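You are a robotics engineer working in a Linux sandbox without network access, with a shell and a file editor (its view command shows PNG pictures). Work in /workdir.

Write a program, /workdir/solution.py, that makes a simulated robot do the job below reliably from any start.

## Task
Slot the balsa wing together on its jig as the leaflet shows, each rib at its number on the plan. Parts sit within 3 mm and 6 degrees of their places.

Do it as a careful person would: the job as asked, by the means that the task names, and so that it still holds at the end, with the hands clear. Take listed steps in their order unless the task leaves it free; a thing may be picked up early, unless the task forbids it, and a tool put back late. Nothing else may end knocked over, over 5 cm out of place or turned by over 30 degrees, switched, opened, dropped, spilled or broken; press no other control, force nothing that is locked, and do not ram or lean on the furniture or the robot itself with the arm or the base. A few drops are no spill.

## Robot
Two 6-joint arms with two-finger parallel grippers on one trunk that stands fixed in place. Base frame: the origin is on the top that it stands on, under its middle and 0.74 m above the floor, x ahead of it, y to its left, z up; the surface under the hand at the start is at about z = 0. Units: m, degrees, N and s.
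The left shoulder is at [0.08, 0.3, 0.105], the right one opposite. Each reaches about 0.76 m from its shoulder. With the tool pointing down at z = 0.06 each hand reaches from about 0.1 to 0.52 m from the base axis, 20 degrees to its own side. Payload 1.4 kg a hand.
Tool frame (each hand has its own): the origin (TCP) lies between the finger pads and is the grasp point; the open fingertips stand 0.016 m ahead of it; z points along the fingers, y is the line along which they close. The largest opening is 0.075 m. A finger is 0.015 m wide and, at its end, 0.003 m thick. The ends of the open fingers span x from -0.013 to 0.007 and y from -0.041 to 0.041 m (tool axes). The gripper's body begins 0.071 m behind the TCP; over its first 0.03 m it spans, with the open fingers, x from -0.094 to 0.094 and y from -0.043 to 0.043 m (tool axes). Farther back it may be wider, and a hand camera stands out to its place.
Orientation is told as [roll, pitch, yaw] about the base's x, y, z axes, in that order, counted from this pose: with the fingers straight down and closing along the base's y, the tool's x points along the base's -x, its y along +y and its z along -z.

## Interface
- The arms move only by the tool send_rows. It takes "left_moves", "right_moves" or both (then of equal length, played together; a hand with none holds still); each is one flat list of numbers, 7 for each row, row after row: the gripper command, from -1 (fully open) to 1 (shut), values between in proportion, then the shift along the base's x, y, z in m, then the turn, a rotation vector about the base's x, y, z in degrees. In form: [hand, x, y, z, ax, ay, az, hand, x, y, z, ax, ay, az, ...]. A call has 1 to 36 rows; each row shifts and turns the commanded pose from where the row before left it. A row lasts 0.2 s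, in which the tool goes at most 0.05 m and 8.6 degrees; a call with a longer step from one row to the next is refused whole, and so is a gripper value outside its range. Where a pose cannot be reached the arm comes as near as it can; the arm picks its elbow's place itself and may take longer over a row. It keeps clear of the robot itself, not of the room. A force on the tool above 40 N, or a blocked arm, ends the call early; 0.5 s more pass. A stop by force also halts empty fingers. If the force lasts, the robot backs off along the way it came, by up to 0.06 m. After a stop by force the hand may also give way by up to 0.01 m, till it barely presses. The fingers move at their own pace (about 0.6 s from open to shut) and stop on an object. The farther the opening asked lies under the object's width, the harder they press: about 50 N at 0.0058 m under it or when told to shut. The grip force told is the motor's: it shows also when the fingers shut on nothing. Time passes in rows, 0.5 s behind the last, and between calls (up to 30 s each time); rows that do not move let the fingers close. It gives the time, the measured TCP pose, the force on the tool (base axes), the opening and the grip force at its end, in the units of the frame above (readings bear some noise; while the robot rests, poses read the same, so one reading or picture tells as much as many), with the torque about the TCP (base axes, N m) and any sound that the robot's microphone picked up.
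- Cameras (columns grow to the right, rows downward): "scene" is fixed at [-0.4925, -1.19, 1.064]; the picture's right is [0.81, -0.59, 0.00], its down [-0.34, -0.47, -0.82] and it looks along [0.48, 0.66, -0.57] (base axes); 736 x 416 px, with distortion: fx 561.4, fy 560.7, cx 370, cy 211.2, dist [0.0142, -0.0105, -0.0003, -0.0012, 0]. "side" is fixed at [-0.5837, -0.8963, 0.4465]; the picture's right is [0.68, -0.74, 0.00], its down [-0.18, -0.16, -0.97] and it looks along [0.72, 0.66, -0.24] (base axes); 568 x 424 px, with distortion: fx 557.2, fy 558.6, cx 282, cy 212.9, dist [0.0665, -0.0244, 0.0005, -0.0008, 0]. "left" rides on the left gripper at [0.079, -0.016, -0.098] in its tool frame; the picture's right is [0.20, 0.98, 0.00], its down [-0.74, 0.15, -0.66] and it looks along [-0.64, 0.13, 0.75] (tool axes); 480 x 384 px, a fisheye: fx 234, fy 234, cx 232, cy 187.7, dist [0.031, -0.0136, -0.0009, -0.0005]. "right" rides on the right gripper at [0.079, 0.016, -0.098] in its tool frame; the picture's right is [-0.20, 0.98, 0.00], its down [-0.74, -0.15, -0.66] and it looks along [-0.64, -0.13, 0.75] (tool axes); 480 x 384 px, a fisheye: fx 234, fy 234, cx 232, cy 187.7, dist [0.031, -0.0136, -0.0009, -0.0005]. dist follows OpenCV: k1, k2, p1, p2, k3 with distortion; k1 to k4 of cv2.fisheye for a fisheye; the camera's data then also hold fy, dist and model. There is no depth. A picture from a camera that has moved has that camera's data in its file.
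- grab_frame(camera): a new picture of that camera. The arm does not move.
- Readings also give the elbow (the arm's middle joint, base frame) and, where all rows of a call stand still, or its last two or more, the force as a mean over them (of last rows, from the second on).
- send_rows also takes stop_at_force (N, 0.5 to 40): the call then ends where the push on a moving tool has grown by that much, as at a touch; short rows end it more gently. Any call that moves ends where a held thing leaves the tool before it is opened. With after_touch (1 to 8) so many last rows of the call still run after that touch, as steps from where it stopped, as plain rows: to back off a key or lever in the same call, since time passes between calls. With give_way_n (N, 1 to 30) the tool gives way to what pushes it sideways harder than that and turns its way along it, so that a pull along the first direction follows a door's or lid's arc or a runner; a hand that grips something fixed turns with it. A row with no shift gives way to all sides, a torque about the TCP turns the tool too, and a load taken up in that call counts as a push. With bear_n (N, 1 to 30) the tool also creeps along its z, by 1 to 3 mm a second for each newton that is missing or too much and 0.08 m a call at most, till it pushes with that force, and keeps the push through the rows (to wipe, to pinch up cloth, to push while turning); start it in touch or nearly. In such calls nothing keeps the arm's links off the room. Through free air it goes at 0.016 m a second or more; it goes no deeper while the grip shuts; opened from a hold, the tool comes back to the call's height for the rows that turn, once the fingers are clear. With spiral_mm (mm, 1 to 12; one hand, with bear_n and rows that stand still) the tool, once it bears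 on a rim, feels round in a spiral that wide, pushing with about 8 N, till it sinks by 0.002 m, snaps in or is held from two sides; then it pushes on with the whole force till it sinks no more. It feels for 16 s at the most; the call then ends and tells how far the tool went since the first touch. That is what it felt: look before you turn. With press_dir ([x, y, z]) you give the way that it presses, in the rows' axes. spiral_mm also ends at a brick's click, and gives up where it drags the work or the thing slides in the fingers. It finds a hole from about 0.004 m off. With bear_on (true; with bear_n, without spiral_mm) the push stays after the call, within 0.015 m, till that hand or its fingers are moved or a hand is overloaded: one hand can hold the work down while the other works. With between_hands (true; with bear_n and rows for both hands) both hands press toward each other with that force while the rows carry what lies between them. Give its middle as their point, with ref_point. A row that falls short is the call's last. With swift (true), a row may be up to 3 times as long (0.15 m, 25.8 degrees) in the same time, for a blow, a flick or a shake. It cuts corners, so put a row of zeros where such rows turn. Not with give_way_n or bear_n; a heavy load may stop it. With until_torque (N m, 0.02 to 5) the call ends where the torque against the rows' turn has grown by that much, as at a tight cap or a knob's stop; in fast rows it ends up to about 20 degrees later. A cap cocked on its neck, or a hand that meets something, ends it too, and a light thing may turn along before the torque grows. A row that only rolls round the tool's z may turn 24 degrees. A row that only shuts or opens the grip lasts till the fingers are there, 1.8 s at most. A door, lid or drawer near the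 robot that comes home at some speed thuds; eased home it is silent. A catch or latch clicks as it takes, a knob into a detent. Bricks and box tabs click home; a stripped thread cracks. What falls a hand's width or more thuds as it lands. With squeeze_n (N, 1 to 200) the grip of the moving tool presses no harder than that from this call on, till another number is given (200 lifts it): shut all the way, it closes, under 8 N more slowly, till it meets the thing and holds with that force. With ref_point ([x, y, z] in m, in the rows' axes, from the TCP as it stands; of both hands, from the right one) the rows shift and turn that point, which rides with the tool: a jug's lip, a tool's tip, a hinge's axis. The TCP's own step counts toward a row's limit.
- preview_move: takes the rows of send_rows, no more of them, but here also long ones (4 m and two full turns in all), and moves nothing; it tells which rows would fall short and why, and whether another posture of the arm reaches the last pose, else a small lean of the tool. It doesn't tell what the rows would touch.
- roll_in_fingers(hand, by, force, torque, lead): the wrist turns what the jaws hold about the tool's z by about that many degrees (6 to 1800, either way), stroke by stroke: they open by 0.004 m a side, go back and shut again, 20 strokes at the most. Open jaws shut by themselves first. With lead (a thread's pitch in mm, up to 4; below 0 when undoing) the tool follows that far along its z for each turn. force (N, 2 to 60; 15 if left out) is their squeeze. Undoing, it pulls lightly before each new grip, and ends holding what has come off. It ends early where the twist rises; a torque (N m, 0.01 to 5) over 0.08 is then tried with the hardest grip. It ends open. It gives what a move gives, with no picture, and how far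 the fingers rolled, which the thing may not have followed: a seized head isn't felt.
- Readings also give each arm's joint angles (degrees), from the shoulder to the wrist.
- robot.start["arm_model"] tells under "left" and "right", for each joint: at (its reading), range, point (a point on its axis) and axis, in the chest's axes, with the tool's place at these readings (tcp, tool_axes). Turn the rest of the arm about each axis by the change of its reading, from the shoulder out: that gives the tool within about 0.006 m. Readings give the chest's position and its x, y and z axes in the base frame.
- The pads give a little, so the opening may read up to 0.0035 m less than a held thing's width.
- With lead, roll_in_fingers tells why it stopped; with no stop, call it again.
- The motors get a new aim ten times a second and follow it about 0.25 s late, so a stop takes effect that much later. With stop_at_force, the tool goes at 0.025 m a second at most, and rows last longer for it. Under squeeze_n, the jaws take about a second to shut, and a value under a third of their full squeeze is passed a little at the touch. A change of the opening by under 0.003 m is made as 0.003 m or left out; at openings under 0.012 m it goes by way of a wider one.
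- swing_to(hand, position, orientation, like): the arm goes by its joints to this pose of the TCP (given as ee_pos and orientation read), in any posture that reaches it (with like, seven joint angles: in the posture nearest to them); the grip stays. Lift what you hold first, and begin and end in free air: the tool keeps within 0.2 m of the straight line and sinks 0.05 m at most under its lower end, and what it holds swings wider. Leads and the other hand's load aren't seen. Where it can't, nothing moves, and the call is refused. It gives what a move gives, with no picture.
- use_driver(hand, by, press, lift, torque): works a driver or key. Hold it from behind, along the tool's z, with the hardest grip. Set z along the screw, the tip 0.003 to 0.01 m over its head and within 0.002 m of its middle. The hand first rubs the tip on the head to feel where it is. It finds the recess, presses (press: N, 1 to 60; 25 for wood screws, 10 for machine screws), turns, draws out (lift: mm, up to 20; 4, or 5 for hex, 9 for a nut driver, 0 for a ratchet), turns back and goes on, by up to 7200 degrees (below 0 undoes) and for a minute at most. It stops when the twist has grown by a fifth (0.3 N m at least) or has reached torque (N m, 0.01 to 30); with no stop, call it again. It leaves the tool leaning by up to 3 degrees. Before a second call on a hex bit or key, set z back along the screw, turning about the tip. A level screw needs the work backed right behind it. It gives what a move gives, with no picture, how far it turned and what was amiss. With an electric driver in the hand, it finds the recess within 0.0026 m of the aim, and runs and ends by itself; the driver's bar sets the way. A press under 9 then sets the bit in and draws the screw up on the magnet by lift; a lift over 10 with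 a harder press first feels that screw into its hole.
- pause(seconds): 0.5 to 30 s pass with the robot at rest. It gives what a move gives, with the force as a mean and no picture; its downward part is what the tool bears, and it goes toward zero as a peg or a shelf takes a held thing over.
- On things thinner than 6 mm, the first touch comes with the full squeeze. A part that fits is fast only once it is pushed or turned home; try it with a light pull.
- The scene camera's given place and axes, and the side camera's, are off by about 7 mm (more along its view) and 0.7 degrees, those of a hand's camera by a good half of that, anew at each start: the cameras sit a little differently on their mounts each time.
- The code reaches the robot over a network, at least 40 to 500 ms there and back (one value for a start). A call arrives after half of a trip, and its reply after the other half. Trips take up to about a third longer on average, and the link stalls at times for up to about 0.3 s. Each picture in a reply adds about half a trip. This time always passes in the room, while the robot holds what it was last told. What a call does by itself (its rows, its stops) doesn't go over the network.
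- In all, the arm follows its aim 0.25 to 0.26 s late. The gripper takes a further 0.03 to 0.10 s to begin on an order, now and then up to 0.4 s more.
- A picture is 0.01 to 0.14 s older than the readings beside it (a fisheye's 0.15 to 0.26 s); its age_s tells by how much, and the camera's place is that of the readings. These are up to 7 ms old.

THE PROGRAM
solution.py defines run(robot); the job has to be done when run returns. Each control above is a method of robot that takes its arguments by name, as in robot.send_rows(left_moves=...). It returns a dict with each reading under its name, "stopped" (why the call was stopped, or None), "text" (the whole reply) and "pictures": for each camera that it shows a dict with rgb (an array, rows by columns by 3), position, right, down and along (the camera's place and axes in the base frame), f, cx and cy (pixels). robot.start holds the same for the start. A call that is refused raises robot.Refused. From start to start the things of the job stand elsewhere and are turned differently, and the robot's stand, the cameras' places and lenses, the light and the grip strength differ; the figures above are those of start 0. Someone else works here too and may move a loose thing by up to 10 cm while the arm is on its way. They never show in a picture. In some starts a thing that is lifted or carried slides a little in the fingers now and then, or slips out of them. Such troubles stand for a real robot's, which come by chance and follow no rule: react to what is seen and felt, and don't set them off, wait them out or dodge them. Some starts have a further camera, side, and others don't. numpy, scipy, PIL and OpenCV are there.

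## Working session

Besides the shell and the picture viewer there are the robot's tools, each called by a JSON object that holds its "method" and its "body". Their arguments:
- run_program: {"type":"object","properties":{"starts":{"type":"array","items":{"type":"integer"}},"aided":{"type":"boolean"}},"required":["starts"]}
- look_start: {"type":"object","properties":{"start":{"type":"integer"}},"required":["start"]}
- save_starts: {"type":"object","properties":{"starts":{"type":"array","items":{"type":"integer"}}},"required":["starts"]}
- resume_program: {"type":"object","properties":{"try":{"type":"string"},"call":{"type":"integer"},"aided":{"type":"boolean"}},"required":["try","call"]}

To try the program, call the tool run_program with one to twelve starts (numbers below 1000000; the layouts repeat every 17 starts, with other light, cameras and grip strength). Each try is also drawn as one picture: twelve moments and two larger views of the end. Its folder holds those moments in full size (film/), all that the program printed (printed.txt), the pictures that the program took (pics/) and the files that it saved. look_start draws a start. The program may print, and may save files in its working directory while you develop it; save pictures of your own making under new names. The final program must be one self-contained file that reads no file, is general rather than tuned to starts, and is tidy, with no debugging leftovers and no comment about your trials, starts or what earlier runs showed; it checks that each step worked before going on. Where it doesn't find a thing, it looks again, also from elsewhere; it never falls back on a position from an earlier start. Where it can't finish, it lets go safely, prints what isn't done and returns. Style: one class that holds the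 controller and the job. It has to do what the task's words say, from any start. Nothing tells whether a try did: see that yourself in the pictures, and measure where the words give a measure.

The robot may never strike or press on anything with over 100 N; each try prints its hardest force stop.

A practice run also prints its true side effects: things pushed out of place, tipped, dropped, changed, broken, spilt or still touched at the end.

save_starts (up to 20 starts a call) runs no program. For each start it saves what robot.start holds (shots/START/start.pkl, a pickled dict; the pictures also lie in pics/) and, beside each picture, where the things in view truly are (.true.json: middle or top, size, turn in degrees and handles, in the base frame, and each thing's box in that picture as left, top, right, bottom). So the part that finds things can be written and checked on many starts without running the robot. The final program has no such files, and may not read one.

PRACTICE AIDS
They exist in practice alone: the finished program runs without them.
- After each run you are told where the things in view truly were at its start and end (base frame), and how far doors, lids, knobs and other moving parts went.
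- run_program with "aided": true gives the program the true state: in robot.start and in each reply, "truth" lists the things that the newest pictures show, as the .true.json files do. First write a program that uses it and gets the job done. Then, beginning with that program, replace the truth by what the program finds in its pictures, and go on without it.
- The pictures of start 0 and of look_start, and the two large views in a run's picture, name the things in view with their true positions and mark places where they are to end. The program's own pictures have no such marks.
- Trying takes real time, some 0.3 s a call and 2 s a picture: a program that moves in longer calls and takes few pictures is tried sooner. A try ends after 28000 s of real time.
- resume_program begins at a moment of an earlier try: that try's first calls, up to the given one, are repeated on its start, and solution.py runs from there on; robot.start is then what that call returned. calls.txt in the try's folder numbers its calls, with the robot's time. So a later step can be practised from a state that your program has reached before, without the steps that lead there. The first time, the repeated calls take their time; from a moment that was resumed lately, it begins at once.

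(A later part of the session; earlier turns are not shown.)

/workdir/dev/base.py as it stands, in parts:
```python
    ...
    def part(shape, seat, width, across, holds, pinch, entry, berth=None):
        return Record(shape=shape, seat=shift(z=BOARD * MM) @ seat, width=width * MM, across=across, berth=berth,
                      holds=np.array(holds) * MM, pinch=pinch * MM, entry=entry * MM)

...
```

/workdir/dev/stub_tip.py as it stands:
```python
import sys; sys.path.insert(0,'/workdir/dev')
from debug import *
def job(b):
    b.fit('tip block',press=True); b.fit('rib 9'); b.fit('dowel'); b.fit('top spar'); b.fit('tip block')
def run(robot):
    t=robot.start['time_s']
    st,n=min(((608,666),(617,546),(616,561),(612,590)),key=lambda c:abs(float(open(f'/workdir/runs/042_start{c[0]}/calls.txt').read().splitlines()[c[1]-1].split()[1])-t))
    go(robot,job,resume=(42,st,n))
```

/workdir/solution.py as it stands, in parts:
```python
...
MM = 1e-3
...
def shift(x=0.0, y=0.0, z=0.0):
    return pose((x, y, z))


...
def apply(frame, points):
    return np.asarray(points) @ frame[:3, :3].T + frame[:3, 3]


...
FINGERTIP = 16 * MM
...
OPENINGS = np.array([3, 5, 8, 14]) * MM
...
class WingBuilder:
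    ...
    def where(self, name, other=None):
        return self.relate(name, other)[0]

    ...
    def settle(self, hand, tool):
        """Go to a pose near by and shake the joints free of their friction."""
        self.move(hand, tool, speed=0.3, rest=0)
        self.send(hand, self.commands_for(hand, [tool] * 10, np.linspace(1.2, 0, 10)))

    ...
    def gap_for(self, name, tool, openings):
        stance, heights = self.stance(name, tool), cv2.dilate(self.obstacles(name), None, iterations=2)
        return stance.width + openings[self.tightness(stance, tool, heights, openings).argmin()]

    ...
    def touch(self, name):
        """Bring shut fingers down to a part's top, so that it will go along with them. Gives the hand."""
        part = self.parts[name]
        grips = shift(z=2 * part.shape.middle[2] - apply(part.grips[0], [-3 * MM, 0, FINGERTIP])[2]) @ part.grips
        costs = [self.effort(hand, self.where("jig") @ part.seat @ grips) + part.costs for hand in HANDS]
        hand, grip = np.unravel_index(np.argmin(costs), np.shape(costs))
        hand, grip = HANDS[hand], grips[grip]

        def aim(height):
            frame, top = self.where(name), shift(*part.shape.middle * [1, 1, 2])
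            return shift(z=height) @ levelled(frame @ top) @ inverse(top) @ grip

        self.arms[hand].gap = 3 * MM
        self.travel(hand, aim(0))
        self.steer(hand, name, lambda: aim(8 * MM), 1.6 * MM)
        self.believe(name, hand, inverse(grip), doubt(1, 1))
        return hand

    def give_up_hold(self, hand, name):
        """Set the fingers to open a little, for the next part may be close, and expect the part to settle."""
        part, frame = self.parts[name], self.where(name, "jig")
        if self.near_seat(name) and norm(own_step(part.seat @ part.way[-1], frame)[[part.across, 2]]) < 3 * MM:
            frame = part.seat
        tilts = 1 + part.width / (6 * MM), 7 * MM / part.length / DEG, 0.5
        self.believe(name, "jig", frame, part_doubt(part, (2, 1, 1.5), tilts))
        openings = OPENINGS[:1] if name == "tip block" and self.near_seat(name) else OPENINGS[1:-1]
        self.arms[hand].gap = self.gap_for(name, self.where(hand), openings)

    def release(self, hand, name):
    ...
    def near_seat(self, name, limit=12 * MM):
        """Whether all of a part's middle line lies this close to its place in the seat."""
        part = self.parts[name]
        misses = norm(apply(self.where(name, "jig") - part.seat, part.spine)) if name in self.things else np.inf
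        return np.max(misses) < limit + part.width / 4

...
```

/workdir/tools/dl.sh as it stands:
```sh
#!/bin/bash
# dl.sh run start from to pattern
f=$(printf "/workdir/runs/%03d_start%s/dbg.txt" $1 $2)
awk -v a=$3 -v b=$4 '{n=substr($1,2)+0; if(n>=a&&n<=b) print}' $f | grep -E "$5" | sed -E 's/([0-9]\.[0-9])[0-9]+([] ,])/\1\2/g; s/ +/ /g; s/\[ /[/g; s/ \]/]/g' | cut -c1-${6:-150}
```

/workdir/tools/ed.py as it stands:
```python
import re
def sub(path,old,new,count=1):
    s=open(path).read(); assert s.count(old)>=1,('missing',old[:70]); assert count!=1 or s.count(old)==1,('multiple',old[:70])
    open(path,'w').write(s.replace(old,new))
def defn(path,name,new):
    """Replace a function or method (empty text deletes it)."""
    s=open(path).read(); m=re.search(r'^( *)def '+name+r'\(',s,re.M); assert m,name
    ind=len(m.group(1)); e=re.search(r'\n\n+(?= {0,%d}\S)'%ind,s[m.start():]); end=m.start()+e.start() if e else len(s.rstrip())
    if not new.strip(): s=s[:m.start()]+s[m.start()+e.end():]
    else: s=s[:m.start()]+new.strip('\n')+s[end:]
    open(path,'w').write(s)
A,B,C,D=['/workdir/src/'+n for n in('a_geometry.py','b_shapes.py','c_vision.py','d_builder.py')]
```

```bash
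cd /workdir && sed -n 540,770p src/d_builder.py
```

```text
        for rack in reversed(RACKS):
            views += self.find_rack(rack, views)
        for name in reversed(ORDER):
            if name not in self.things:
                self.find(name, views)
                x, y, _ = apply(self.where(name, "jig"), self.shapes[name].corners).T
                self.far_limit = max(self.far_limit, *(x + 0.02) * (abs(y) < LEAFLET_REACH - 0.05))

    # ---- choosing a grip

    def clashes(self, tools, gap, heights):
        """How deep (mm) the gripper would dig into what stands on the table at each of these poses."""
        hull = np.vstack([shape.samples["point"][::2] + [0, side * gap / 2, 0] for side, shape in self.fingers.items()])
        hull = np.vstack([hull[hull[:, 2] > -15 * MM], GRIPPER_BODY])
        points = hull @ np.swapaxes(tools[..., :3, :3], -1, -2) + tools[..., None, :3, 3]
        return (self.height_at(heights, points) - points[..., 2]).max(-1).clip(0) / MM

    def stance(self, name, tool=DOWN):
        """The stance of a part, upright or on a side, whose top faces a hand in this pose."""
        part, up = self.parts[name], -tool[:3, 2] @ self.where(name)[:3, :3]
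        return max([part, *part.sides], key=lambda stance: stance.on_floor[2, :3] @ up + 0.2 * (stance is part))

    def tightness(self, stance, tools, heights, openings):
        """The cost of each opening (the first axis) round a part: what the fingers meet as they shut, and how narrow it is.

        A wide part is tipped over by a finger that comes down on its edge, so it needs a wide opening the most.
        """
        clashes = np.maximum.accumulate([self.clashes(tools, stance.width + opening, heights) for opening in openings])
        return (clashes.T + (openings[-1] - openings) / MM * (1 if stance.wide else 0.2)).T

    def gap_for(self, name, tool, openings):
        stance, heights = self.stance(name, tool), cv2.dilate(self.obstacles(name), None, iterations=2)
        return stance.width + openings[self.tightness(stance, tool, heights, openings).argmin()]

    def grip_costs(self, stance, frames, heights, openings):
        """The cost of each hand and grip (the last two axes) for a part at each of these poses."""
        tools = (np.array(frames)[:, None] @ stance.grips).reshape(-1, 4, 4)
        high = tools.copy()
        high[:, 2, 3] += np.repeat([HEADROOM - apply(frame, stance.shape.corners)[:, 2].min() for frame in frames],
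                                   len(stance.grips)).clip(0)
        clashes = self.tightness(stance, tools, heights, openings).min(0)
        costs = np.array([self.effort(hand, tools) + self.effort(hand, high) + clashes for hand in HANDS])
        return np.swapaxes(costs.reshape(2, len(frames), -1), 0, 1) + stance.costs / 2

    def rests(self, name, heights):
        """Free places that bear a part level: on the jig's board, beside it and on the empty rib rack."""
        shape, found = self.shapes[name], []
        near, firm = cv2.dilate(heights, np.ones((21, 21), np.uint8)), cv2.erode(heights, np.ones((5, 5), np.uint8))
        places = [self.where("jig") @ shift(x * MM, y * MM) for x in (-33, 20, 70, 168, -92) for y in range(-120, 121, 40)]
        if not self.carried_by("rib rack"):
            places += [self.where("rib rack") @ shift(20 * MM, y * MM) for y in (-82, -16, 16, 82)]
        for place, yaw in product(self.off_the_feet(places), range(0, 360, 30)):
            frame = place @ turn(yaw=yaw) @ shift(*-shape.middle[:2])
            points = apply(frame, shape.samples["point"])
            frame[2, 3] = self.height_at(near, points).max()
            borne = (shape.samples["point"] - shape.middle)[self.height_at(firm, points) > frame[2, 3] - MM]
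            stance = np.minimum(borne.max(0, initial=0), -borne.min(0, initial=0)) / np.ptp(shape.corners, axis=0)
            if stance[:2].min() > 0.2 and points[:, 0].min() > NEAR_LIMIT:
                found.append(frame)
        return found

    def plan(self, name, failures):
        """A hand and a grip for a part, and where to set it down if no grip takes it to its seat in one go.

        A wide part that is to be set down first may be fetched with the fingers leaning across it, or by its rim.
        """
        part, heights = self.parts[name], self.obstacles(name)
        fetches = np.array(list(product((0, -9, 9, -18, 18), (0, 3))) if part.wide else [(0, 0)])
        offsets = np.array([shift(z=rise * MM) @ about_middle(part.shape, turn(roll=lean)) for lean, rise in fetches])
        here = self.grip_costs(part, self.where(name) @ offsets, cv2.dilate(heights, None, iterations=2), OPENINGS)
        here += (abs(fetches) @ [0.15, 0.4])[:, None, None] + failures * self.random.random(here.shape)
        there = self.grip_costs(part, [self.where("jig") @ part.seat @ part.way[-1]], heights, np.array([-2 * MM]))[0]
        costs, rest = here[:1] + there, None
        rests = self.rests(name, heights) if costs.min() > DETOUR else []
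        if rests:
            between, onward = self.grip_costs(part, rests, heights, OPENINGS[-1:]), there
            for _ in range(2):
                by_rest = between + (between + onward).min((1, 2), keepdims=True) + DETOUR
                onward = np.minimum(there, by_rest.min(0) + DETOUR)
            totals = (here.min(0) + by_rest).min((1, 2))
            if totals.min() < costs.min():
                costs, rest = here + between[totals.argmin()], rests[totals.argmin()]
        if costs.min() > 40:
            self.lose(name, f"no grip reaches the {name}")
        fetch, hand, grip = np.unravel_index(costs.argmin(), costs.shape)
        self.say('plan', name, HANDS[hand], 'grip', grip, 'fetch', fetches[fetch], round(costs.min(), 1), 'direct', round((here[0] + there).min(), 1), None if rest is None else (rest[:3, 3] * 1e3, round(np.arctan2(rest[1, 0], rest[0, 0]) / DEG)))
        return HANDS[hand], offsets[fetch] @ part.grips[grip], rest

    # ---- handling a part

    def watch(self, hand, name):
        """Look, and make sure of a part; it may have slid in the fingers or been moved."""
        part, held = self.parts[name], self.things[name].parent == hand
        change = part_doubt(part, *(SLIDE if held else SHOVE)) + part_doubt(part, (0, 0, 0), (part.width / (12 * MM), 0, 0))
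        self.loosen(name, change / 25)
        view = self.look(hand)
        for share in (1, 9, 0):
            if name in self.carried_by(other_hand(hand)) or self.shows(view, name, min(share, 1) * change):
                return view
            self.loosen(name, share * change)
            self.track(self.track(view))
        self.lose(name, f"the {name} isn't where it was")

    def steer(self, hand, name, aim, tolerance):
        """Settle, look and correct till the fingertips, and the line that they pinch, lie close to aim().

        Where they touch down a little early, they stay that much higher.
        """
        arm, line, rise = self.arms[hand], np.array([[-0.07, 0, FINGERTIP], [0.07, 0, FINGERTIP]]), np.eye(4)
        for gain in (0.8, 0.6, 0.5, 0.4, 0.4):
            tool = rise @ aim()
            if self.spare(hand, tool)[0] < 1.5:
                raise RuntimeError(f"the {hand} arm doesn't reach where the {name} needs it")
            self.settle(hand, tool)
            if self.bearing(hand) > 4.5:
                rise = shift(z=base_step(aim(), self.where(hand))[2] + 0.5 * MM)
            else:
                arm.trim += gain * (base_step(self.read_tool(hand), arm.command) - arm.trim).clip(-TRIM_STEP, TRIM_STEP)
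            if rise[2, 3] > 5 * MM:
                raise RuntimeError(f"the {hand} hand has come down on something")
            self.watch(hand, name)
            self.say('   steer', mmdeg(base_step(tool, self.where(hand))), 'aim', mmdeg(base_step(tool, aim())), 'trim', mmdeg(arm.trim), self.bearing(hand))
            if norm(apply(tool, line) - apply(aim(), line)).max() > 25 * MM:
                raise RuntimeError(f"the {name} has moved")
            miss = norm((apply(self.where(hand), line) - apply(rise @ aim(), line)) * [1, 1, 0.6]).max()
            if miss < tolerance:
                break
        if miss > 2.5 * tolerance:
            raise RuntimeError(f"the {hand} hand doesn't get to where the {name} needs it")

    def holds(self, hand, name):
        """Whether the fingers have stopped at a part's width."""
        width, gap = self.stance(name, self.where(hand)).width, self.reading[f"{hand}_finger_gap"]
        return self.arms[hand].gap == 0 and abs(gap - width) < 1.8 * MM + 0.1 * width

    def pinch(self, hand, name):
        """Shut the fingers gently on a part between them, which squares it to them.

        A plain stick's sides look alike, so it is the width felt that tells how it lies.
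        """
        arm, part, seen = self.arms[hand], self.parts[name], self.stance(name, self.where(hand))
        for arm.gap in (seen.width + 1.5 * MM, 0):
            self.send(hand, [], rest=4, squeeze_n=SQUEEZE)
        self.say('   gap', self.reading[hand + '_finger_gap'] / MM)
        stance = min([seen] + [part, *part.sides] * part.plain,
                     key=lambda stance: abs(stance.width - PADS_GIVE - self.reading[f"{hand}_finger_gap"]))
        self.things[name].frame = self.things[name].frame @ about_middle(part.shape, spin(part.along, stance.roll - seen.roll))
        if not self.holds(hand, name):
            self.lose(name, f"the fingers haven't got the {name}")
        frame = self.where(name, hand)
        across = frame[:3, abs(frame[1, :3]).argmax()]
        twist = np.cross(across, [0, np.sign(across[1]), 0]) * [0.5 if stance.wide else 1, 1, 1]
        frame = moved(shift(z=FINGERTIP), np.r_[0, 0, 0, twist]) @ shift(z=-FINGERTIP) @ frame
        frame[1, 3] = -frame[1, 2] * part.shape.middle[2]
        self.believe(name, hand, frame, part_doubt(part, (0.7, 0.3, 0.5), (0.5 + abs(twist[0]) / DEG / 2, 0.3, 0.3)))
        if stance is not seen:
            raise RuntimeError(f"the {name} has another side up than it seemed")

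    def grasp(self, hand, name, grip):
        """Steer the fingers round a part, with a halt just above it where room is scarce, and shut them."""
        def aim(height=0):
            return shift(z=height) @ self.where(name) @ grip

        self.arms[hand].gap = self.gap_for(name, aim(), OPENINGS)
        self.travel(hand, aim())
        self.steer(hand, name, lambda: self.raised(hand, aim()), 5 * MM)
        if self.arms[hand].gap < self.stance(name, aim()).width + OPENINGS[-1]:
            self.steer(hand, name, lambda: aim(13 * MM), 1.6 * MM)
        self.steer(hand, name, aim, 1.6 * MM)
        self.pinch(hand, name)

    def lift(self, hand, name):
        tool = self.where(hand)
        self.send(hand, self.commands_for(hand, [shift(z=z * MM) @ tool for z in range(2, 22, 3)], 0.5), rest=0)
        self.move(hand, self.raised(hand, tool), speed=0.5, rest=0)
        if not self.holds(hand, name):
            raise RuntimeError(f"the {name} has left the fingers")

    def plan_handover(self, name):
        """For a part on its side: the hand that picks it up, its grip, the other's grip and the part's pose between them."""
        part, side, options = self.parts[name], self.stance(name), []
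        here = self.grip_costs(side, [self.where(name)], cv2.dilate(self.obstacles(name), None, iterations=2), OPENINGS)[0]
        apart = abs(np.subtract.outer(*((stance.grips @ shift(-8 * MM))[:, part.along, 3] for stance in (side, part))))
        crowding = np.where(apart > 35 * MM, (4 - apart / (20 * MM)).clip(0), np.inf)
        for yaw in (-30, 30, 150, 210):
            meeting = MEETING @ turn(yaw=yaw + 90 * part.along) @ spin(part.along, side.roll / 2) @ shift(*-part.shape.middle)
            giver = int(meeting[1, 2] > 0)
            costs = crowding + np.add.outer(self.effort(HANDS[giver], meeting @ side.grips) + here[giver],
                                            self.effort(HANDS[1 - giver], meeting @ part.grips) + part.costs)
            give, take = np.unravel_index(costs.argmin(), costs.shape)
            options.append((costs.min(), HANDS[giver], side.grips[give], part.grips[take], meeting))
            self.say('handover', yaw, HANDS[giver], give, take, round(costs.min(), 1), round(here[giver][give], 1), round(apart[give, take], 3))
        cost, *choice = min(options, key=lambda option: option[0])
        if cost > 40:
            self.lose(name, f"no grip reaches the {name} as it lies")
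        return choice

    def stand_up(self, name):
        """Pick up a part that lies on its side and pass it to the other hand, which takes it by its top."""
        giver, give, take, meeting = self.plan_handover(name)
        taker = other_hand(giver)
        self.grasp(giver, name, give)
        self.lift(giver, name)
        self.travel(giver, meeting @ give)
        self.steer(giver, name, lambda: meeting @ inverse(self.things[name].frame), 5 * MM)
        try:
            self.arms[taker].gap = self.parts[name].width + 2 * OPENINGS[-1]
            self.move(taker, meeting @ take @ shift(z=-0.12), meeting @ take @ shift(z=-0.04))
            for back, tolerance in ((25 * MM, 4 * MM), (0, 2 * MM)):
                self.steer(taker, name, lambda: self.where(name) @ take @ shift(z=-back), tolerance)
            self.pinch(taker, name)
        finally:
            free = giver if self.carried_by(taker) else taker
            self.arms[free].gap = self.stance(name, self.where(free)).width + OPENINGS[-1]
            self.send(free, [], rest=4)
            self.move(free, self.where(free) @ shift(z=-0.12), speed=0.3)

    def follow(self, hand, name, descent, level, wiggle=0):
        """Go to a level on a held part's way and learn from the sideways lag. Gives the height and the lag."""
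        reach, rows = self.parts[name].length / 2, 32 if wiggle else 6
        tools = np.array(descent.way[::-1]) @ inverse(self.things[name].frame)
        steps = base_step(np.broadcast_to(tools[0], tools.shape), tools)

        def on_way(height):
            step = np.array([np.interp(height, steps[:, 2], column) for column in steps.T])
            return np.r_[step[:2], height, step[3:]] + descent.probe

        phases = np.linspace(0, np.pi, rows)[:, None]
        sways = wiggle * (2 * np.sin(phases)).clip(0, 1) * np.sin(phases * [10, 8, 0, 0, 0, 6]) * [1, 1, 0, 0, 0, 1.5 / reach]
        path = [moved(tools[0], on_way(height) + descent.lean + sway)
                for height, sway in zip(np.interp(range(rows), [-1, 2], [descent.level, level]), sways)]
```

```bash
cd /workdir && cat src/b_shapes.py
```

```text
# ------------------------------------------------------------------ shapes

COLOURS = dict(mat=(0.50, 0.50, 0.50), paper=(1.0, 1.0, 1.0), board=(0.45, 0.30, 0.20),
               blue=(0.27, 0.46, 0.72), steel=(0.68, 0.68, 0.66), rack=(0.30, 0.30, 0.31),
               balsa=(1.05, 0.90, 0.62), ply=(0.98, 0.74, 0.48), beech=(0.95, 0.72, 0.45),
               walnut=(0.60, 0.39, 0.28), cedar=(0.86, 0.49, 0.33), finger=(0.26, 0.26, 0.26))
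BOARD = 12
REAR = 46
SWEEP = 0.1125
STATIONS = range(160, -161, -40)
POSTS = (140, -100)
PINS = [(94.85 + SWEEP * y, y) for y in (100, -140)]
FINGERTIP = 16 * MM


def ring(u, v, radius, count):
    return [(u + radius * np.cos(a), v + radius * np.sin(a)) for a in np.arange(count) * 2 * np.pi / count]


def notch(at, half, rim, floor, chamfer=1.5):
    """A chamfered notch of an outline; half is negative where the outline runs backward."""
    wide, knee = half + np.sign(half) * chamfer, rim + np.sign(floor - rim) * chamfer
    return [(at - wide, rim), (at - half, knee), (at - half, floor),
            (at + half, floor), (at + half, knee), (at + wide, rim)]


def loft(colour, *pairs):
    """A solid between two loops; further pairs of loops are holes through it."""
    return Record(colour=colour, sides=colour, pairs=pairs)


def prism(colour, axis, span, *loops):
    return loft(colour, *[[np.insert(np.array(loop, float), axis, end, 1) for end in span] for loop in loops])


def box(colour, x, y, z):
    return prism(colour, 2, z, [(x[0], y[0]), (x[1], y[0]), (x[1], y[1]), (x[0], y[1])])


def make_shape(solids, lines=()):
    """Faces, edges and sample points of solids. Lines (start, end, half spacing) are printed on the first one."""
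    loops, colours, edges = [], [], []
    for solid in solids:
        cap, hull = len(loops), ConvexHull(np.vstack(solid.pairs[0])).equations
        for hole, pair in enumerate(solid.pairs):
            low, high = np.array(pair, float) * MM
            if (np.cross(low, np.roll(low, -1, 0)).sum(0) @ (high - low).mean(0) > 0) == bool(hole):
                low, high = low[::-1], high[::-1]
            if not hole:
                loops += [low[::-1], high]
                colours += [COLOURS[solid.colour]] * 2
            first = len(loops)
            for i in range(len(low)):
                loops.append(np.array([low[i - 1], low[i], high[i], high[i - 1]]))
                recess = -(hull @ [*loops[-1].mean(0) / MM, 1]).max()
                colours.append(np.multiply(COLOURS[solid.sides], max(1 - 0.11 * recess, 0.55)))
                edges += [(low[i - 1], low[i], (cap, first + i), 0), (high[i - 1], high[i], (cap + 1, first + i), 0),
                          (low[i], high[i], (first + i, first + (i + 1) % len(low)), 0)]
    edges += [(np.array(a) * MM, np.array(b) * MM, (1, 1), half * MM) for a, b, half in lines]
    starts, ends, faces, halves = map(np.array, zip(*edges))
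    normals = np.array([unit(np.cross(p - p[0], np.roll(p, -1, 0) - p[0]).sum(0)) for p in loops])
    runs, lengths, printed = ends - starts, norm(ends - starts), faces[:, 0] == faces[:, 1]
    red, green, blue = np.log(colours[0])
    shape = Record(loops=loops, normals=normals, centres=np.array([p.mean(0) for p in loops]), corners=starts,
                   middle=(starts.min(0) + starts.max(0)) / 2, colours=np.array(colours),
                   hue=(red - green) / max(red - blue, 0.1), sheen=np.zeros((len(loops), 1)))

    counts = np.ceil(lengths / (6 * MM)).astype(int) * ~printed
    edge, index = spread(counts)
    share = ((index[:, None] + [0, 1]) / counts[edge, None])[..., None]
    shape.pieces, shape.piece_faces = starts[edge, None] * (1 - share) + ends[edge, None] * share, faces[edge]

    counts = np.ceil(lengths / np.where(lengths > 30 * MM, 4 * MM, 2 * MM) - 0.3).astype(int).clip(1)
    edge, index = spread(counts)
    along = runs[edge] / (counts[edge, None] + 0.4)
    shape.sample_faces = faces[edge]
    shape.sharp = ((normals[faces[:, 0]] * normals[faces[:, 1]]).sum(1) < 0.85)[edge]
    shape.samples = dict(point=starts[edge] + along * (index[:, None] + 0.7), along=along, printed=printed[edge],
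                         across=np.cross(unit(along), [0, 0, 1]) * halves[edge, None],
                         stretch=edge * 20 + index // 10)
    return shape


def jig_shape():
    board = box("paper", (-59.75, 135.35), (-211.5, 191.7), (0, BOARD))
    board.sides = "board"
    solids = [board, box("blue", (-37.9, 61.9), (168.7, 179.8), (BOARD, BOARD + 22)),
              box("blue", (2, 27.9), (-202.9, -194.8), (BOARD, BOARD + 5.9))]
    for y, (x, gap) in product(POSTS, ((0, 2.8), (REAR, 2.3))):
        post = ((gap, 0), (9, 0), (9, 8.1), (gap + 1.5, 8.1), (gap, 6.6))
        solids.append(box("steel", (x - gap, x + gap), (y - 1.5, y + 1.5), (BOARD, BOARD + 3.5)))
        solids += [prism("blue", 1, (y - 5, y + 5), [(x + side * u, BOARD + v) for u, v in post]) for side in (-1, 1)]
    for pin in PINS:
        rings = [[(*p, BOARD + z) for p in ring(*pin, radius, 12)] for z, radius in ((0, 2.5), (9, 2.5), (11, 1.5))]
        solids += [loft("steel", rings[:2]), loft("steel", rings[1:])]
    lines = [((-37, y, BOARD), (86 + SWEEP * y, y, BOARD), 1.55) for y in STATIONS[:-1]]
    lines += [((x, 167, BOARD), (x, -160, BOARD), half) for x, half in ((0, 2.55), (REAR, 2.05), (-31.28, 4.05))]
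    lines += [((x + 160 * SWEEP, 160, BOARD), (x - 160 * SWEEP, -160, BOARD), 0) for x in (81.84, 104.02)]
    return make_shape(solids, lines)


def rib_rack_shape():
    ends = [-149] + [33 * slot + side for slot in range(-4, 5) for side in (-1.9, 1.9)] + [149]
    rails = [box("blue", (x - 4.7, x + 4.7), y, (6, 13.5)) for x in (-20, 60) for y in zip(ends[::2], ends[1::2])]
    return make_shape([box("rack", (-38, 71.5), (-148.5, 148.5), (0, 6))] + rails)


def stick_rack_shape():
    solids = [box("rack", (74, 94), (-97.2, 87.2), (0, 3.6))]
    for y in (95, -105):
        solids.append(box("rack", (-13.8, 182), (y - 7.8, y + 7.8), (0, 12)))
        for (x, gap), side in product(((0, 3), (32, 2.5), (64, 4.5), (98, 3.5)), (-1, 1)):
            solids.append(box("blue", (x + side * gap, x + side * (gap + 5.6)), (y - 5.8, y + 5.8), (12, 15.6)))
    return make_shape(solids)


def spar_shape(colour, width, height, floor):
    outline = [(-175, 0)] + [p for y in sorted(POSTS) for p in notch(y, 1.8, 0, 4)] + [(168, 0), (168, height)]
    outline += [p for y in STATIONS for p in notch(y, -1.75, height, floor)] + [(-175, height)]
    return make_shape([prism(colour, 0, (-width / 2, width / 2), outline)])


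def trailing_edge_shape():
    outline = [(104, -162), (104, 168), (81.85, 168)]
    for y in STATIONS:
        outline += [(81.85, y + 2.2), (87.75, y + 2.2), (87.75, max(y - 2.2, -161.9)), (81.85, y - 2.2)]
    outline = [(x + SWEEP * y, y) for x, y in outline[:-1]]
    flat = inverse(TRAILING_EDGE)[:2]
    loops = [np.array(loop) @ flat[:, :2].T + flat[:, 3] / MM for loop in [outline] + [ring(*p, 2.8, 8) for p in PINS]]
    return make_shape([prism("balsa", 2, (0, 7.1), *loops)])


def rib_tail(number):
    return 109.5 - 4.5 * number


def rib_shape(number):
    tail = rib_tail(number)
    outline = [(-38, 4.5), (-35, 0)] + notch(0, 2.8, 0, 7.2) + notch(REAR, 2.4, 0, 5.8) + [(tail, 0)]
    outline += [(tail * share, z) for share, z in ((1, 7), (0.8, 12.2), (0.6, 16.7), (0.4, 20.5), (0.2, 23.2))]
    outline += notch(0, -3.35, 24, 16.3, 1.7)
    outline += [(-12, 22.7), (-20, 19.7), (-26.9, 15), (-26.9, 3.3), (-35.5, 3.3), (-35.5, 8), (-38, 8)]
    shape = make_shape([prism("ply", 1, (-1.5, 1.5), outline, ring(-14.7, 9.9, 3.3, 8), ring(33.9, 9.9, 3.3, 8))])
    shape.sheen[:2] = 0.27
    return shape


def tip_shape():
    outline = [(-36.5, 15)]
    for x, half in ((0, 3), (REAR, 2.5)):
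        outline += [(x - half, 15), (x - half, 1.9), (x + half, 1.9), (x + half, 15)]
    outline += [(85, 15), (83.5, 10.5), (78, -0.3), (60.1, -10.2), (36.8, -15.2), (12.4, -16.2), (-9.9, -13.3),
                (-24.9, -6.4), (-34.7, 4.6)]
    return make_shape([prism("balsa", 2, (0, 16), outline)])


def finger_shape(side):
    """One finger in the tool's axes, with the gripper shut."""
    stations = ((16, -5.9, -0.1, 2.92), (-11.1, -29.3, 0.63, 7.72), (-53.3, -68.7, 3.73, 25.4), (-61, -90, 3.73, 25.4))
    loops = [[(x, side * y, z) for x, y in ((6.5, inner), (6.5, outer), (far, outer), (far, inner))]
             for z, far, inner, outer in stations]
    return make_shape([loft("finger", pair) for pair in zip(loops, loops[1:])])


TRAILING_EDGE = shift(93 * MM) @ turn(yaw=-np.arctan(SWEEP) / DEG)
STICKS = ("main spar", "rear spar", "trailing edge", "dowel", "top spar")
RIBS = tuple(f"rib {number}" for number in range(1, 10))
ORDER = STICKS[:3] + RIBS + ("tip block",) + STICKS[3:]
RIB_SLOTS = [shift(0, 33 * MM * slot, 6 * MM) for slot in range(-4, 5)]
STICK_BERTHS = [shift(x * MM, y * MM, 12 * MM) for x, y in ((0, 0), (32, 0), (150.4, -5.1), (64, -8), (98, -8))]
RACKS = {"stick rack": dict(zip(STICKS, STICK_BERTHS)), "rib rack": dict(zip(RIBS, RIB_SLOTS))}


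def about_middle(shape, change):
    return shift(*shape.middle) @ change @ shift(*-shape.middle)


def rolled(shape, angle):
    """A shape's pose on the floor when it has rolled by an angle about its length."""
    frame = about_middle(shape, spin(np.ptp(shape.corners, axis=0).argmax(), angle))
    return shift(z=-apply(frame, shape.corners)[:, 2].min()) @ frame


def make_stance(shape, angle, width, holds):
    """How a part is pinched across its width when it has rolled by an angle.

    Each hold (best first) is a place along the part and the fingertips' height above the floor.
    """
    size, frame, grips, costs = np.ptp(shape.corners, axis=0), rolled(shape, angle), [], []
    for (place, height), flip, pitch in product(holds, (0, 180), range(-40, 41, 10)):
        tip = np.eye(3)[size.argmax()] * place + [0, 0, height + 8 * abs(np.sin(pitch * DEG)) * (width > 3)]
        grips.append(pose(tip * MM) @ turn(0, pitch, flip - 90 * size.argmax()) @ DOWN @ shift(3 * MM, 0, -FINGERTIP))
        costs.append(25 * ((place - holds[0][0]) * MM / size.max()) ** 2 + (height > holds[0][1]) + (pitch / 20) ** 2)
    return Record(shape=shape, roll=angle, on_floor=frame, width=width * MM, wide=width > 25,
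                  grips=inverse(frame) @ np.array(grips), costs=np.array(costs))


def make_part(shape, seat, width, holds, way, plain=False):
    """A part, upright, with its seat on the jig, the way into it and its stances on either side.

    The way lists its poses in the seat's axes, beginning in free air. A plain stick goes in either way round, and only
    the root stop tells its place lengthwise.
    """
    size, upright = np.ptp(shape.corners, axis=0), make_stance(shape, 0, width, holds)
    along, side_height = int(size.argmax()), max(0.5, width / 2 - 2)
    side_holds = [(place, side_height) for place in ((-20, 20, -60, 60) if along else (-18,))]
    return Record(**vars(upright), seat=shift(z=BOARD * MM) @ seat, length=size.max(), along=along, across=1 - along,
                  spine=shape.middle + np.outer(np.linspace(-0.5, 0.5, 21), np.eye(3)[along] * size), way=way, plain=plain,
                  sides=[make_stance(shape, angle, size[2] / MM, side_holds) for angle in (-90, 90)])


def make_parts():
    def way(*places):
        return [shift(0, y * MM, z * MM) for y, z in places]

    def bays(height):
        return [(y, height) for y in (-20, 20, -60, 60)]

    dowel = make_shape([prism("beech", 1, (-162, 168), ring(0, 4, 3.97, 16))])
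    top_spar = make_shape([box("cedar", (-2.95, 2.95), (-162, 168), (0, 8))])
    past_stop = way((-5, 16), (1, 11), (0.8, 3), (0, 0))
    heel_first = [frame @ shift(0.5 * MM, -16.2 * MM) @ turn(roll=17) @ shift(y=16.2 * MM)
                  for frame in way((-0.5, 17), (0.6, 7), (1.2, 0))]
    nose_first = [shift(z=z * MM) @ turn(pitch=pitch) for z, pitch in ((19, -1.5), (4, -1.5), (0, 0))]
    root_first = [shift(x * MM, y * MM, z * MM) @ turn(roll=roll)
                  for x, y, z, roll in ((-0.7, -4, 24, -3), (-0.7, -4, 18, -3), (-0.7, 4, 13, -3), (0, 3, 0, 0))]
    parts = {
        "main spar": make_part(spar_shape("walnut", 5, 14.1, 7.1), shift(), 5, bays(4), past_stop),
        "rear spar": make_part(spar_shape("balsa", 4, 11.1, 5.5), shift(REAR * MM), 4, bays(3), past_stop),
        "trailing edge": make_part(trailing_edge_shape(), TRAILING_EDGE, 22, bays(1.8), way((0, 16), (0, 0))),
        "tip block": make_part(tip_shape(), shift(y=-178 * MM), 31, [(21, 9.5)], heel_first),
        "dowel": make_part(dowel, shift(-31.25 * MM, 0, 3.3 * MM), 8, bays(0), root_first, plain=True),
        "top spar": make_part(top_spar, shift(z=16.3 * MM), 6, bays(1), way((-4, 14), (-3.5, 0)), plain=True)}
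    clear_of_blocks = {1: [(rib_tail(1) - 30, 6)], 9: [(14, 17.5)]}
    for number, (name, y) in enumerate(zip(RIBS, STATIONS), 1):
        holds = [(21, 10), *clear_of_blocks.get(number, ())]
        parts[name] = make_part(rib_shape(number), shift(y=y * MM), 3, holds, nose_first)
    parts["dowel"].sides = []
    return parts


def part_doubt(part, millimetres, degrees):
    """Like doubt, about a part's middle, with the axes named in this order: along the part, across it, up."""
    order, middle = [part.along, part.across, 2], adjoint(shift(*part.shape.middle))
    return middle @ doubt(np.array(millimetres)[order], np.array(degrees)[order]) @ middle.T
```

```bash
cd /workdir && tools/dl.sh 43 608 666 740 "." 170 | head -120
```

```text
[668] look r rira:50/492 ri:46/79 ji:76/133 masp:19/26! resp:47/63 tred:72/121 ri6:56/11 ri7:53/29 ri8:53/59 ri9:42/94 tibl:42/135s5
[668] shows tip block 68 63 85 0 5943
[668] state tip block [0.1 1.0 0.2 0.3 -0.6 -1.1] 1.9 3.0 truth (array([-0.2, 1.1 , 0.]), -92.0, 0, [0.0, 0.0])
[670] look r rira:47/174 ri:79/76 ji:65/172 masp:16/84! resp:64/66 tred:62/93 ri3:51/36 ri4:52/42 ri5:47/43 ri6:44/66 ri7:49/87 ri8:53/101 ri9:58/55 tibl:61/117
[670] shows tip block 62 62 115 0 5284
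[670] state tip block [-0.0 1.2 0.0 -0.0 -0. -1.5] 2.2 2.0 truth (array([-0.2, 1.1 , 0.]), -92.0, 0, [0.0, 0.0])
[674] look r rira:51/443 ri:47/80 ji:77/160s5 masp:51/102 resp:61/100 tred:62/126 ri4:40/11 ri5:55/41 ri6:53/96 ri7:58/128 ri8:51/121 ri9:46/77s3 tibl:48/93
[674] shows tip block 47 48 99 0 4609
[674] steer [2.2 1.0 0.6 0.3 -0.2 0.4] aim [0.0 -0.0 0.0 0. 0. -0.1] trim [-4.2 -3.1 5.2 -0.0 0.5 -0.2] -0.5
[677] look r rira:48/436 ri:46/80 ji:74/159s4 masp:51/100 resp:60/100 tred:64/127 ri4:40/7! ri5:55/37 ri6:52/88 ri7:55/128 ri8:51/122 ri9:49/78 tibl:51/77
[677] shows tip block 51 52 78 0 4427
[677] steer [-0.8 -1.3 -1.3 -0.3 0.0 0.0] aim [0.0 -0.0 -0.0 0. 0. -0.0] trim [-3.8 -2.4 5.9 0.0 0.5 -0.2] -0.2
[680] look r rira:50/440 ri:45/79 ji:77/162 masp:52/99 resp:61/100 tred:64/126 ri4:34/7! ri5:53/39 ri6:53/91 ri7:59/128 ri8:51/120 ri9:51/77 tibl:47/96
[680] shows tip block 44 45 99 0 4446
[680] steer [0.2 0.1 -0.4 -0.0 0.0 0.0] aim [0.0 0.0 0.1 0. 0. 0.1] trim [-3.7 -2.4 6.2 0.1 0.4 -0.3] -1.0
[681] down 4.3 [-0.3 1.0 5.7 0.0 0.0 -1.5] lean [0.3 -0.0 -0.0] 4.8
[682] down 2.5 [0.3 0.3 5.4 -0.0 0.2 -1.7] lean [0.2 0.1 0.] 9.8
[683] down 0.7 [-0.4 1.0 5. 0.1 0.4 -1.6] lean [0.6 0.0 0.0] 9.1
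[684] down 3.0 [-0.3 0.4 5.6 0.4 -0.0 -0.6] lean [0.7 -0.1 0.3] W 4.3
[685] down 2.3 [-0.7 0.8 5.2 0.2 0.2 -0.1] lean [1.1 -0.5 0.4] 7.9
[686] down 0.5 [-0.2 0.1 4.8 0.4 0.4 -0.1] lean [1.3 -0.5 0.5] 11.6
[687] down 2.8 [-0.5 0.5 5.3 0.5 0.4 -0.5] lean [1.6 -0.8 0.6] W 7.8
[688] down 2.0 [-0.5 0.4 5.1 0.4 0.6 0.2] lean [1.8 -1.0 0.4] 5.4
[689] down 0.3 [-0.6 0.1 4.8 0.6 0.5 0.2] lean [2.1 -1.0 0.3] 11.5
[690] down 3.4 [0.6 -0.8 5.6 1.0 0.8 -0.0] lean [1.8 -1.9 0.4] 3.7
[691] down 4.4 [0.5 -0.9 5.5 1.1 0.6 -0.0] lean [1.5 -2.5 0.4] 2.4
[697] look r rira:47/177 ri:75/78 ji:60/167 masp:3/85! resp:19/66! tred:35/91! ri3:3/34! ri4:2/40! ri5:2/48! ri6:2/70! ri7:3/87! ri8:2/100! ri9:3/56! tibl:46/117
[697] shows tip block 47 47 102 1 5258
[697] state tip block [0.5 0.1 -0.2 0.0 0.6 -0.3] 1.5 2.0 truth (array([0.7, 0.1 , 0.]), -91.0, 0, [0.0, 0.0])
[699] look r rira:49/393 ri:49/80 ji:68/167 masp:3/49! resp:35/62! tred:61/86 ri7:16/27! ri8:10/113! ri9:2/106! tibl:48/84
[699] shows tip block 51 50 88 0 4809
[699] state tip block [0.4 -0.3 -0.2 -0.3 0.0 -0.7] 1.7 1.1 truth (array([0.7, 0.1 , 0.]), -91.0, 0, [0.0, 0.0])
[701] look r rira:43/123 ri:73/80 ji:53/178 masp:2/80! resp:22/79! tred:35/96! ri3:4/34! ri4:1/44! ri5:1/54! ri6:2/80! ri7:3/93! ri8:2/104! ri9:3/57! tibl:45/119
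[701] shows rib 9 4 4 60 74 948
[701] shows rib 9 5 5 61 75 955
[701] shows rib 9 52 52 121 0 2191
[701] state rib 9 [9.5 1.3 14.6 -3.1 5.3 1.2] 21.0 21.2 truth (array([10.5, 1.5, 14.]), -88.0, 7, [0.0, 0.0])
[703] look r rira:49/323 ri:47/80 ji:67/164 masp:2/65! resp:36/72! tred:61/97 ri7:57/106 ri8:1/112! ri9:26/123s3! tibl:56/76
[703] shows rib 9 17 26 122 0 2008
[703] shows rib 9 18 26 122 0 2008
[703] shows rib 9 17 17 121 0 2009
[703] state rib 9 [9.5 1.3 14.6 -3.1 5.3 1.2] 21.0 21.0 truth (array([10.5, 1.5, 14.]), -88.0, 7, [0.0, 0.0])
[703] plan rib 9 right grip 21 fetch [0 0] 1.4 direct 1.4 None
[707] look r rira:51/457 ri:62/86 ji:76/157s6! masp:3/120! resp:38/108! tred:46/136 ri3:1/8! ri4:2/35! ri5:2/71! ri6:3/118! ri7:2/117! ri8:4/103! ri9:29/90! tibl:48/93
[707] shows rib 9 25 29 89 7 1059
[707] steer [3.5 0.8 -1.7 0.2 -0.1 0.1] aim [-0.0 0.0 -0. -0. -0.0 0.] trim [-6.7 -3.2 8.3 -0.0 0.6 -0.5] -0.5
[710] look r rira:50/446 ri:57/86 ji:76/160s6! masp:4/120! resp:36/102! tred:43/124 ri3:16/3! ri4:2/22! ri5:4/63! ri6:3/123! ri7:3/123! ri8:4/106! ri9:25/98! tibl:53/88
[710] shows rib 9 22 26 97 7 1262
[710] shows rib 9 21 26 96 6 1264
[710] shows rib 9 21 21 97 4 1266
[710] TROUBLE the rib 9 isn't where it was
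[717] look l ji:75/384 le:67/75 rira:50/277 masp:2/190! resp:56/174 tred:61/152 ri1:40/82 ri2:27/85s4! ri3:3/90! ri4:4/79! ri5:1/84! ri6:11/80s3! ri7:36/73! ri8:1/74! tib
[719] look l ji:74/146 le:52/79 masp:21/110s5! resp:26/87! tred:45/157 ri3:35/35! ri4:37/115! ri5:3/111! ri6:3/94! ri7:5/61! ri8:2/31! tibl:62/13
[721] look l stra:57/102 le:55/73 ji:53/326 masp:20/75! resp:34/47! tred:47/144 ri1:42/118s5 ri2:32/114s3! ri3:5/87s3! ri4:0/56! ri5:0/23! ri6:0/9!
[723] look l stra:35/329! le:68/77 ji:77/169 resp:56/33 tred:57/84 ri1:59/63 ri2:24/57! ri3:0/27! ri4:0/4! do:45/78 tosp:41/150
[726] look r ji:80/256 ri:57/79 rira:50/362 masp:0/146! resp:54/143 tred:59/150 ri1:55/7! ri2:29/24! ri3:1/49! ri4:2/85! ri5:2/90! ri6:3/88! ri7:3/76! ri8:12/74! tibl:36/
[728] look r rira:58/353 ri:53/79 ji:71/219 masp:1/40! tred:50/63 ri4:0/5! ri5:0/7! ri6:0/12! ri7:5/27! ri8:3/53! tibl:60/100
[730] look r rira:49/517 ri:65/79 ri7:0/3! tibl:60/15
[732] look r rira:52/349 ri:70/79
[732] cand rib 9 27.5 [277. -95. 28.] 2 0.4 161 1 2378 0.43
[732] cand rib 9 -13.8 [267. -100. 10.] 0 0.0 64 44 943 0.0
[732] cand rib 9 -21.3 [284. -104. 29.] 6 0.1 116 50 2260 0.43
[732] cand rib 9 27.9 [277. -95. 28.] 2 0.4 163 1 2384 0.43
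[732] cand rib 9 -150.5 [277. -98. 31.] 1 0.1 153 676 3076 0.33
[732] cand rib 9 -26.9 [277. -100. 25.] 3 0.1 101 93 2249 0.52
[732] cand rib 9 27.3 [277. -95. 28.] 2 0.4 163 1 2380 0.43
[732] cand rib 9 -24.6 [279. -102. 30.] -1 0.1 133 65 2626 0.38
[732] cand rib 9 28.4 [277. -95. 28.] 2 0.4 161 1 2382 0.43
[732] cand rib 9 -31.4 [302. -103. 28.] 179 0.1 121 90 2323 0.52
[732] cand rib 9 -18.9 [588. -57. 17.] 52 0.1 27 77 322 0.38
[732] cand rib 9 2.0 [607. -31. 6.] 51 0.3 26 1 156 0.71
[732] cand rib 9 -25.3 [607. -30. 1.] 55 0.1 62 92 337 0.62
[732] cand rib 9 -61.2 [600. -36. 3.] 56 0.0 58 275 624 0.14
[732] cand rib 9 -75.6 [581. -36. 5.] 59 0.0 68 302 755 0.48
[734] look r rira:57/92 ri:59/77 ji:72/202 masp:0/42! resp:27/30! tred:51/82 ri4:0/7! ri5:1/16! ri6:3/29! ri7:4/58! ri8:2/90! ri9:45/120 tibl:65/121
[734] cand rib 9 30.0 [277. -95. 28.] 2 0.4 194 1 3079 0.52
[734] cand rib 9 30.1 [277. -95. 28.] 2 0.4 195 1 3075 0.52
[734] state rib 9 [9.4 0.4 15.9 -3.2 6.2 1.8] 22.6 22.6 truth (array([10.5, 1.5, 14.]), -88.0, 7, [0.0, 0.0])
[734] plan rib 9 right grip 21 fetch [0 0] 1.4 direct 1.4 None
[738] look r rira:51/457 ri:59/98 ji:76/158s6 masp:2/122! resp:41/106 tred:48/133 ri3:2/10! ri4:0/37! ri5:2/72! ri6:3/117! ri7:3/115! ri8:5/98! ri9:35/85! tibl:62/81
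[738] shows rib 9 35 37 82 0 930
[738] steer [-1.8 -0.6 -1.2 -0.1 0.0 0.2] aim [0. 0. 0. 0. 0. 0.] trim [1.4 0.3 0.8 0.0 -0.0 -0.1] -0.3
```

```bash
cd /workdir && cat dev/debug.py; cat tools/rw.py; cat tools/pn.py
```

```text
"""Development wrapper: logs, snapshots, truth comparison."""
import os; os.environ['OMP_NUM_THREADS']='1'; os.environ['OPENBLAS_NUM_THREADS']='1'
import sys,pickle,copy,time,traceback,glob
import numpy as np, cv2
cv2.setNumThreads(1)
try:
    from threadpoolctl import threadpool_limits; threadpool_limits(1)
except Exception: pass
import wing
from wing import *
np.set_printoptions(precision=2,suppress=True,linewidth=220,legacy='1.25')
STATIC=('robot','parts','shapes','fingers','fine_grid','coarse_grid','out','hull','troubles')
import __main__
if not hasattr(__main__,'Refused'): __main__.Refused=ValueError
def mmdeg(s): return np.asarray(s)/np.repeat([MM,DEG],3)
class Tap:
    def __init__(s,r): s.r=r; s.start=r.start; s.Refused=r.Refused; s.n=0; s.truth={}; s.f=open('log.pkl','wb'); s.note('start',{},r.start)
    def note(s,k,a,r):
        for t in r.get('truth') or []: s.truth[t['name']]=t
        r=dict(r)
        if k!='start' and r.get('pictures'): r['pictures']={c:{**p,'rgb':None} for c,p in r['pictures'].items()}
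        s.dump(dict(kind=k,n=s.n,args=a,r=r))
    def dump(s,e): pickle.dump(e,s.f); s.f.flush()
    def __getattr__(s,k):
        def f(**a):
            s.n+=1; r=getattr(s.r,k)(**a); s.note(k,a,r); return r
        return f
def snapshot(b):
    d={k:v for k,v in b.__dict__.items() if k not in STATIC and k not in('arms','views')}
    d['reading']={k:v for k,v in d['reading'].items() if k!='pictures'}
    d['arms']={h:{k:v for k,v in a.__dict__.items() if k!='lens'} for h,a in b.arms.items()}
    d['blur']={h:getattr(a.lens,'blur',None) for h,a in b.arms.items()}
    return copy.deepcopy(d)
def restore(b,d):
    d=copy.deepcopy(d)
    for h,a in d.pop('arms').items(): b.arms[h].__dict__.update(a)
    for h,x in d.pop('blur').items():
        if x: b.arms[h].lens.blur=x
    b.__dict__.update(d)
def entries(run,start='*'):
    d=glob.glob(f'/workdir/runs/{run:03d}_start{start}')[0]; out=[]
    with open(d+'/log.pkl','rb') as f:
        while True:
            try: e=pickle.load(f)
            except Exception: break
            e['dir']=d; out.append(e)
    files=sorted((f for f in glob.glob(d+'/pics/*.png') if not os.path.basename(f).startswith('000_')),key=lambda f:int(os.path.basename(f).split('_')[0]))
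    g=[e for e in out if e['kind']=='grab_frame']
    for e,f in zip(g,files[len(files)-len(g):] if len(files)>=len(g) else files): e['file']=f
    return out
def withpic(e):
    r=dict(e['r'])
    if e['kind']=='grab_frame':
        c=e['args']['camera']; r['pictures']={c:{**r['pictures'][c],'rgb':cv2.imread(e['file'])[...,::-1].copy()}}
    return r
class Replay:
    Refused=ValueError
    def __init__(s,run,start='*'): s.E=entries(run,start); s.start=s.E[0]['r']; s.calls={e['n']:e for e in s.E if e['kind'] not in('start','snap')}; s.snaps={e['n']:e['d'] for e in s.E if e['kind']=='snap'}; s.n=0; s.truth={}
    def dump(s,e): pass
    def __getattr__(s,k):
        def f(**a):
            s.n+=1
            if s.n not in s.calls or s.calls[s.n]['kind']!=k: raise EOFError(f'replay diverged at {s.n} {k}')
            r=withpic(s.calls[s.n])
            for t in r.get('truth') or []: s.truth[t['name']]=t
            return r
        return f
NUM='one two three four five six seven eight nine'.split()
TRUE={'main spar':'main spar','rear spar':'rear spar','trailing edge':'trailing edge strip','dowel':'leading edge dowel','top spar':'top spar','tip block':'wing tip block',**{f'rib {i+1}':f'number {n} rib' for i,n in enumerate(NUM)}}
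def short(n): return ''.join(w[:2] for w in n.split())
class Dbg(WingBuilder):
    out=None
    def say(s,*a): print(f'[{s.robot.n}]',*a,file=s.out or sys.stdout,flush=True)
    def measure(s,v,name,*a,**k):
        f=super().measure(v,name,*a,**k); v.__dict__.setdefault('fits',{})[name]=f; return f
    def snap(s,hand):
        v=super().snap(hand); v.fits={}; return v
    def look(s,hand,*a,**k):
        s.robot.dump(dict(kind='snap',n=s.robot.n,d=snapshot(s)))
        v=super().look(hand,*a,**k)
        s.say('  look',hand[0],' '.join(f"{short(n)}:{f.match*100:.0f}/{f.size:.0f}"+(f"s{f.surprise:.0f}" if f.surprise>3 else '')+('' if f.good else '!') for n,f in v.fits.items() if f))
        return v
    def vs_truth(s,name):
        t=s.robot.truth.get(TRUE[name])
        if not t or name not in s.things: return None
        c=s.shapes[name].corners; return (apply(s.where(name),(c.min(0)+c.max(0))/2)-t['centre'])/MM
    def truly(s,name):
        t=s.robot.truth.get(TRUE[name])
        if not t: return None
        c=apply(s.parts[name].seat,s.shapes[name].corners); y=-0.0105+0.1*(s.where('jig')[1,3]>0.04)
        return (np.array(t['centre'])-(c.min(0)+c.max(0))/2-[0.271,y,0])/MM,t['yaw'],t['tilt'],t['foot_top_z']
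def overlay(b,v,rgb,k=2,trial=()):
    d=b.sketch(v,trial); L=cv2.resize(d.labels.astype(np.float32),None,fx=k/2,fy=k/2,interpolation=cv2.INTER_NEAREST)
    im=cv2.resize(np.ascontiguousarray(rgb[:v.lens.rows]),None,fx=k,fy=k,interpolation=cv2.INTER_CUBIC)
    for n in d.placed:
        m=edge_marks(v,d,n,v.lens.inside if n in b.fingers else v.clear)
        if not m: continue
        T=d.placed[n][1]; off,q,_=edge_candidates(v,m,T,2); h=(q/(1+(off/.7)**2)**2).max(1)
        for p,x in zip(in_picture(v.lens,m,T)[0],h): cv2.circle(im,tuple(int(a) for a in((p+.5)*k-.5)*16),7*k,(0,255,0) if x>.5 else (255,255,0) if x>.15 else (255,0,0),-1,cv2.LINE_AA,4)
    return np.ascontiguousarray(im[::-1,::-1])
def go(robot,job=None,resume=None,cls=Dbg):
    t=time.process_time(); w=time.time()
    if resume:
        old=Replay(*resume[:2]); now=robot.start
        class P:
            start=old.start; Refused=robot.Refused
            def __getattr__(s,k): return getattr(robot,k)
        b=cls(Tap(P())); restore(b,old.snaps[resume[2]]); b.robot.n=resume[2]
    else: b=cls(Tap(robot))
    b.out=open('dbg.txt','w')
    try: (job or cls.run)(b)
    except Exception as e: print("EXC",repr(e)); traceback.print_exc(file=b.out)
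    b.robot.dump(dict(kind='snap',n=b.robot.n,d=snapshot(b)))
    print('calls',b.robot.n,'sim',b.reading['time_s'],'cpu',round(time.process_time()-t),'wall',round(time.time()-w)); b.out.close()
def at(run,start,n,R=None):
    """The builder just before the look that is call n, and that look."""
    R=R or Replay(run,start); b=Dbg(R); restore(b,R.snaps[n-1]); R.n=n-1; e=R.calls[n]; h=e['args']['camera']
    return b,h,withpic(e)['pictures'][h]['rgb']
import sys,re; sys.path[:0]=['/workdir/dev','/workdir/tools']
from debug import *
E=entries(int(sys.argv[1]),sys.argv[2]); calls={e['n']:e for e in E if e['kind']=='send_rows'}
for n in map(int,sys.argv[3:]):
    if n not in calls: continue
    e=calls[n]; h=[h for h in HANDS if h+'_moves' in e['args']][0]; r=e['r']; rows=np.array(e['args'][h+'_moves']).reshape(-1,7)
    print(n,h,len(rows),'sum',(rows.sum(0)[1:4]*1e3).round(),r['time_s'],r[h+'_ee_pos'],r[h+'_orientation'],r[h+'_contact_force'],r[h+'_joint angles'])
# montage of a logged run's pictures by call number: run start scale n...
import sys; sys.path[:0]=['/workdir/dev','/workdir/tools']
from debug import *
E={e['n']:e for e in entries(int(sys.argv[1]),sys.argv[2]) if e['kind']=='grab_frame'}; k=float(sys.argv[3]); I=[]
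for n in map(int,sys.argv[4:]):
    im=cv2.resize(np.ascontiguousarray(cv2.imread(E[n]['file'])[:300][::-1,::-1]),None,fx=k,fy=k,interpolation=cv2.INTER_CUBIC); cv2.putText(im,str(n),(3,14),0,.5,(0,255,255),1); I.append(im)
c=min(len(I),int(1940//I[0].shape[1])); I+=[I[0]*0]*(-len(I)%c); cv2.imwrite('/workdir/v/m.png',np.vstack([np.hstack(I[i:i+c]) for i in range(0,len(I),c)]))
```

```bash
cd /workdir && cat > /tmp/e5.py <<'E'
import sys; sys.path.insert(0,'/workdir/tools')
from ed import *
sub(D,'''        grips = shift(z=2 * part.shape.middle[2] - apply(part.grips[0], [-3 * MM, 0, FINGERTIP])[2]) @ part.grips
''','''        upright = part.grips[part.costs.argmin()]
        grips = shift(z=2 * part.shape.middle[2] + FINGERTIP - upright[2, 3]) @ part.grips
''')
sub(D,'''        """Set the fingers to open a little, for the next part may be close, and expect the part to settle."""
''','''        """Expect a part to settle. Fingers that pinch it are set to open only a little, for the next part may be close."""
''')
sub(D,'''        openings = OPENINGS[:1] if name == "tip block" and self.near_seat(name) else OPENINGS[1:-1]
        self.arms[hand].gap = self.gap_for(name, self.where(hand), openings)
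''','''        if self.arms[hand].gap == 0:
            openings = OPENINGS[:1] if name == "tip block" and self.near_seat(name) else OPENINGS[1:-1]
            self.arms[hand].gap = self.gap_for(name, self.where(hand), openings)
''')
E
python /tmp/e5.py && ./mk && cp dev/stub_tip.py solution.py && ./mkfinal
```

```text
1845 lines; longest 127
```

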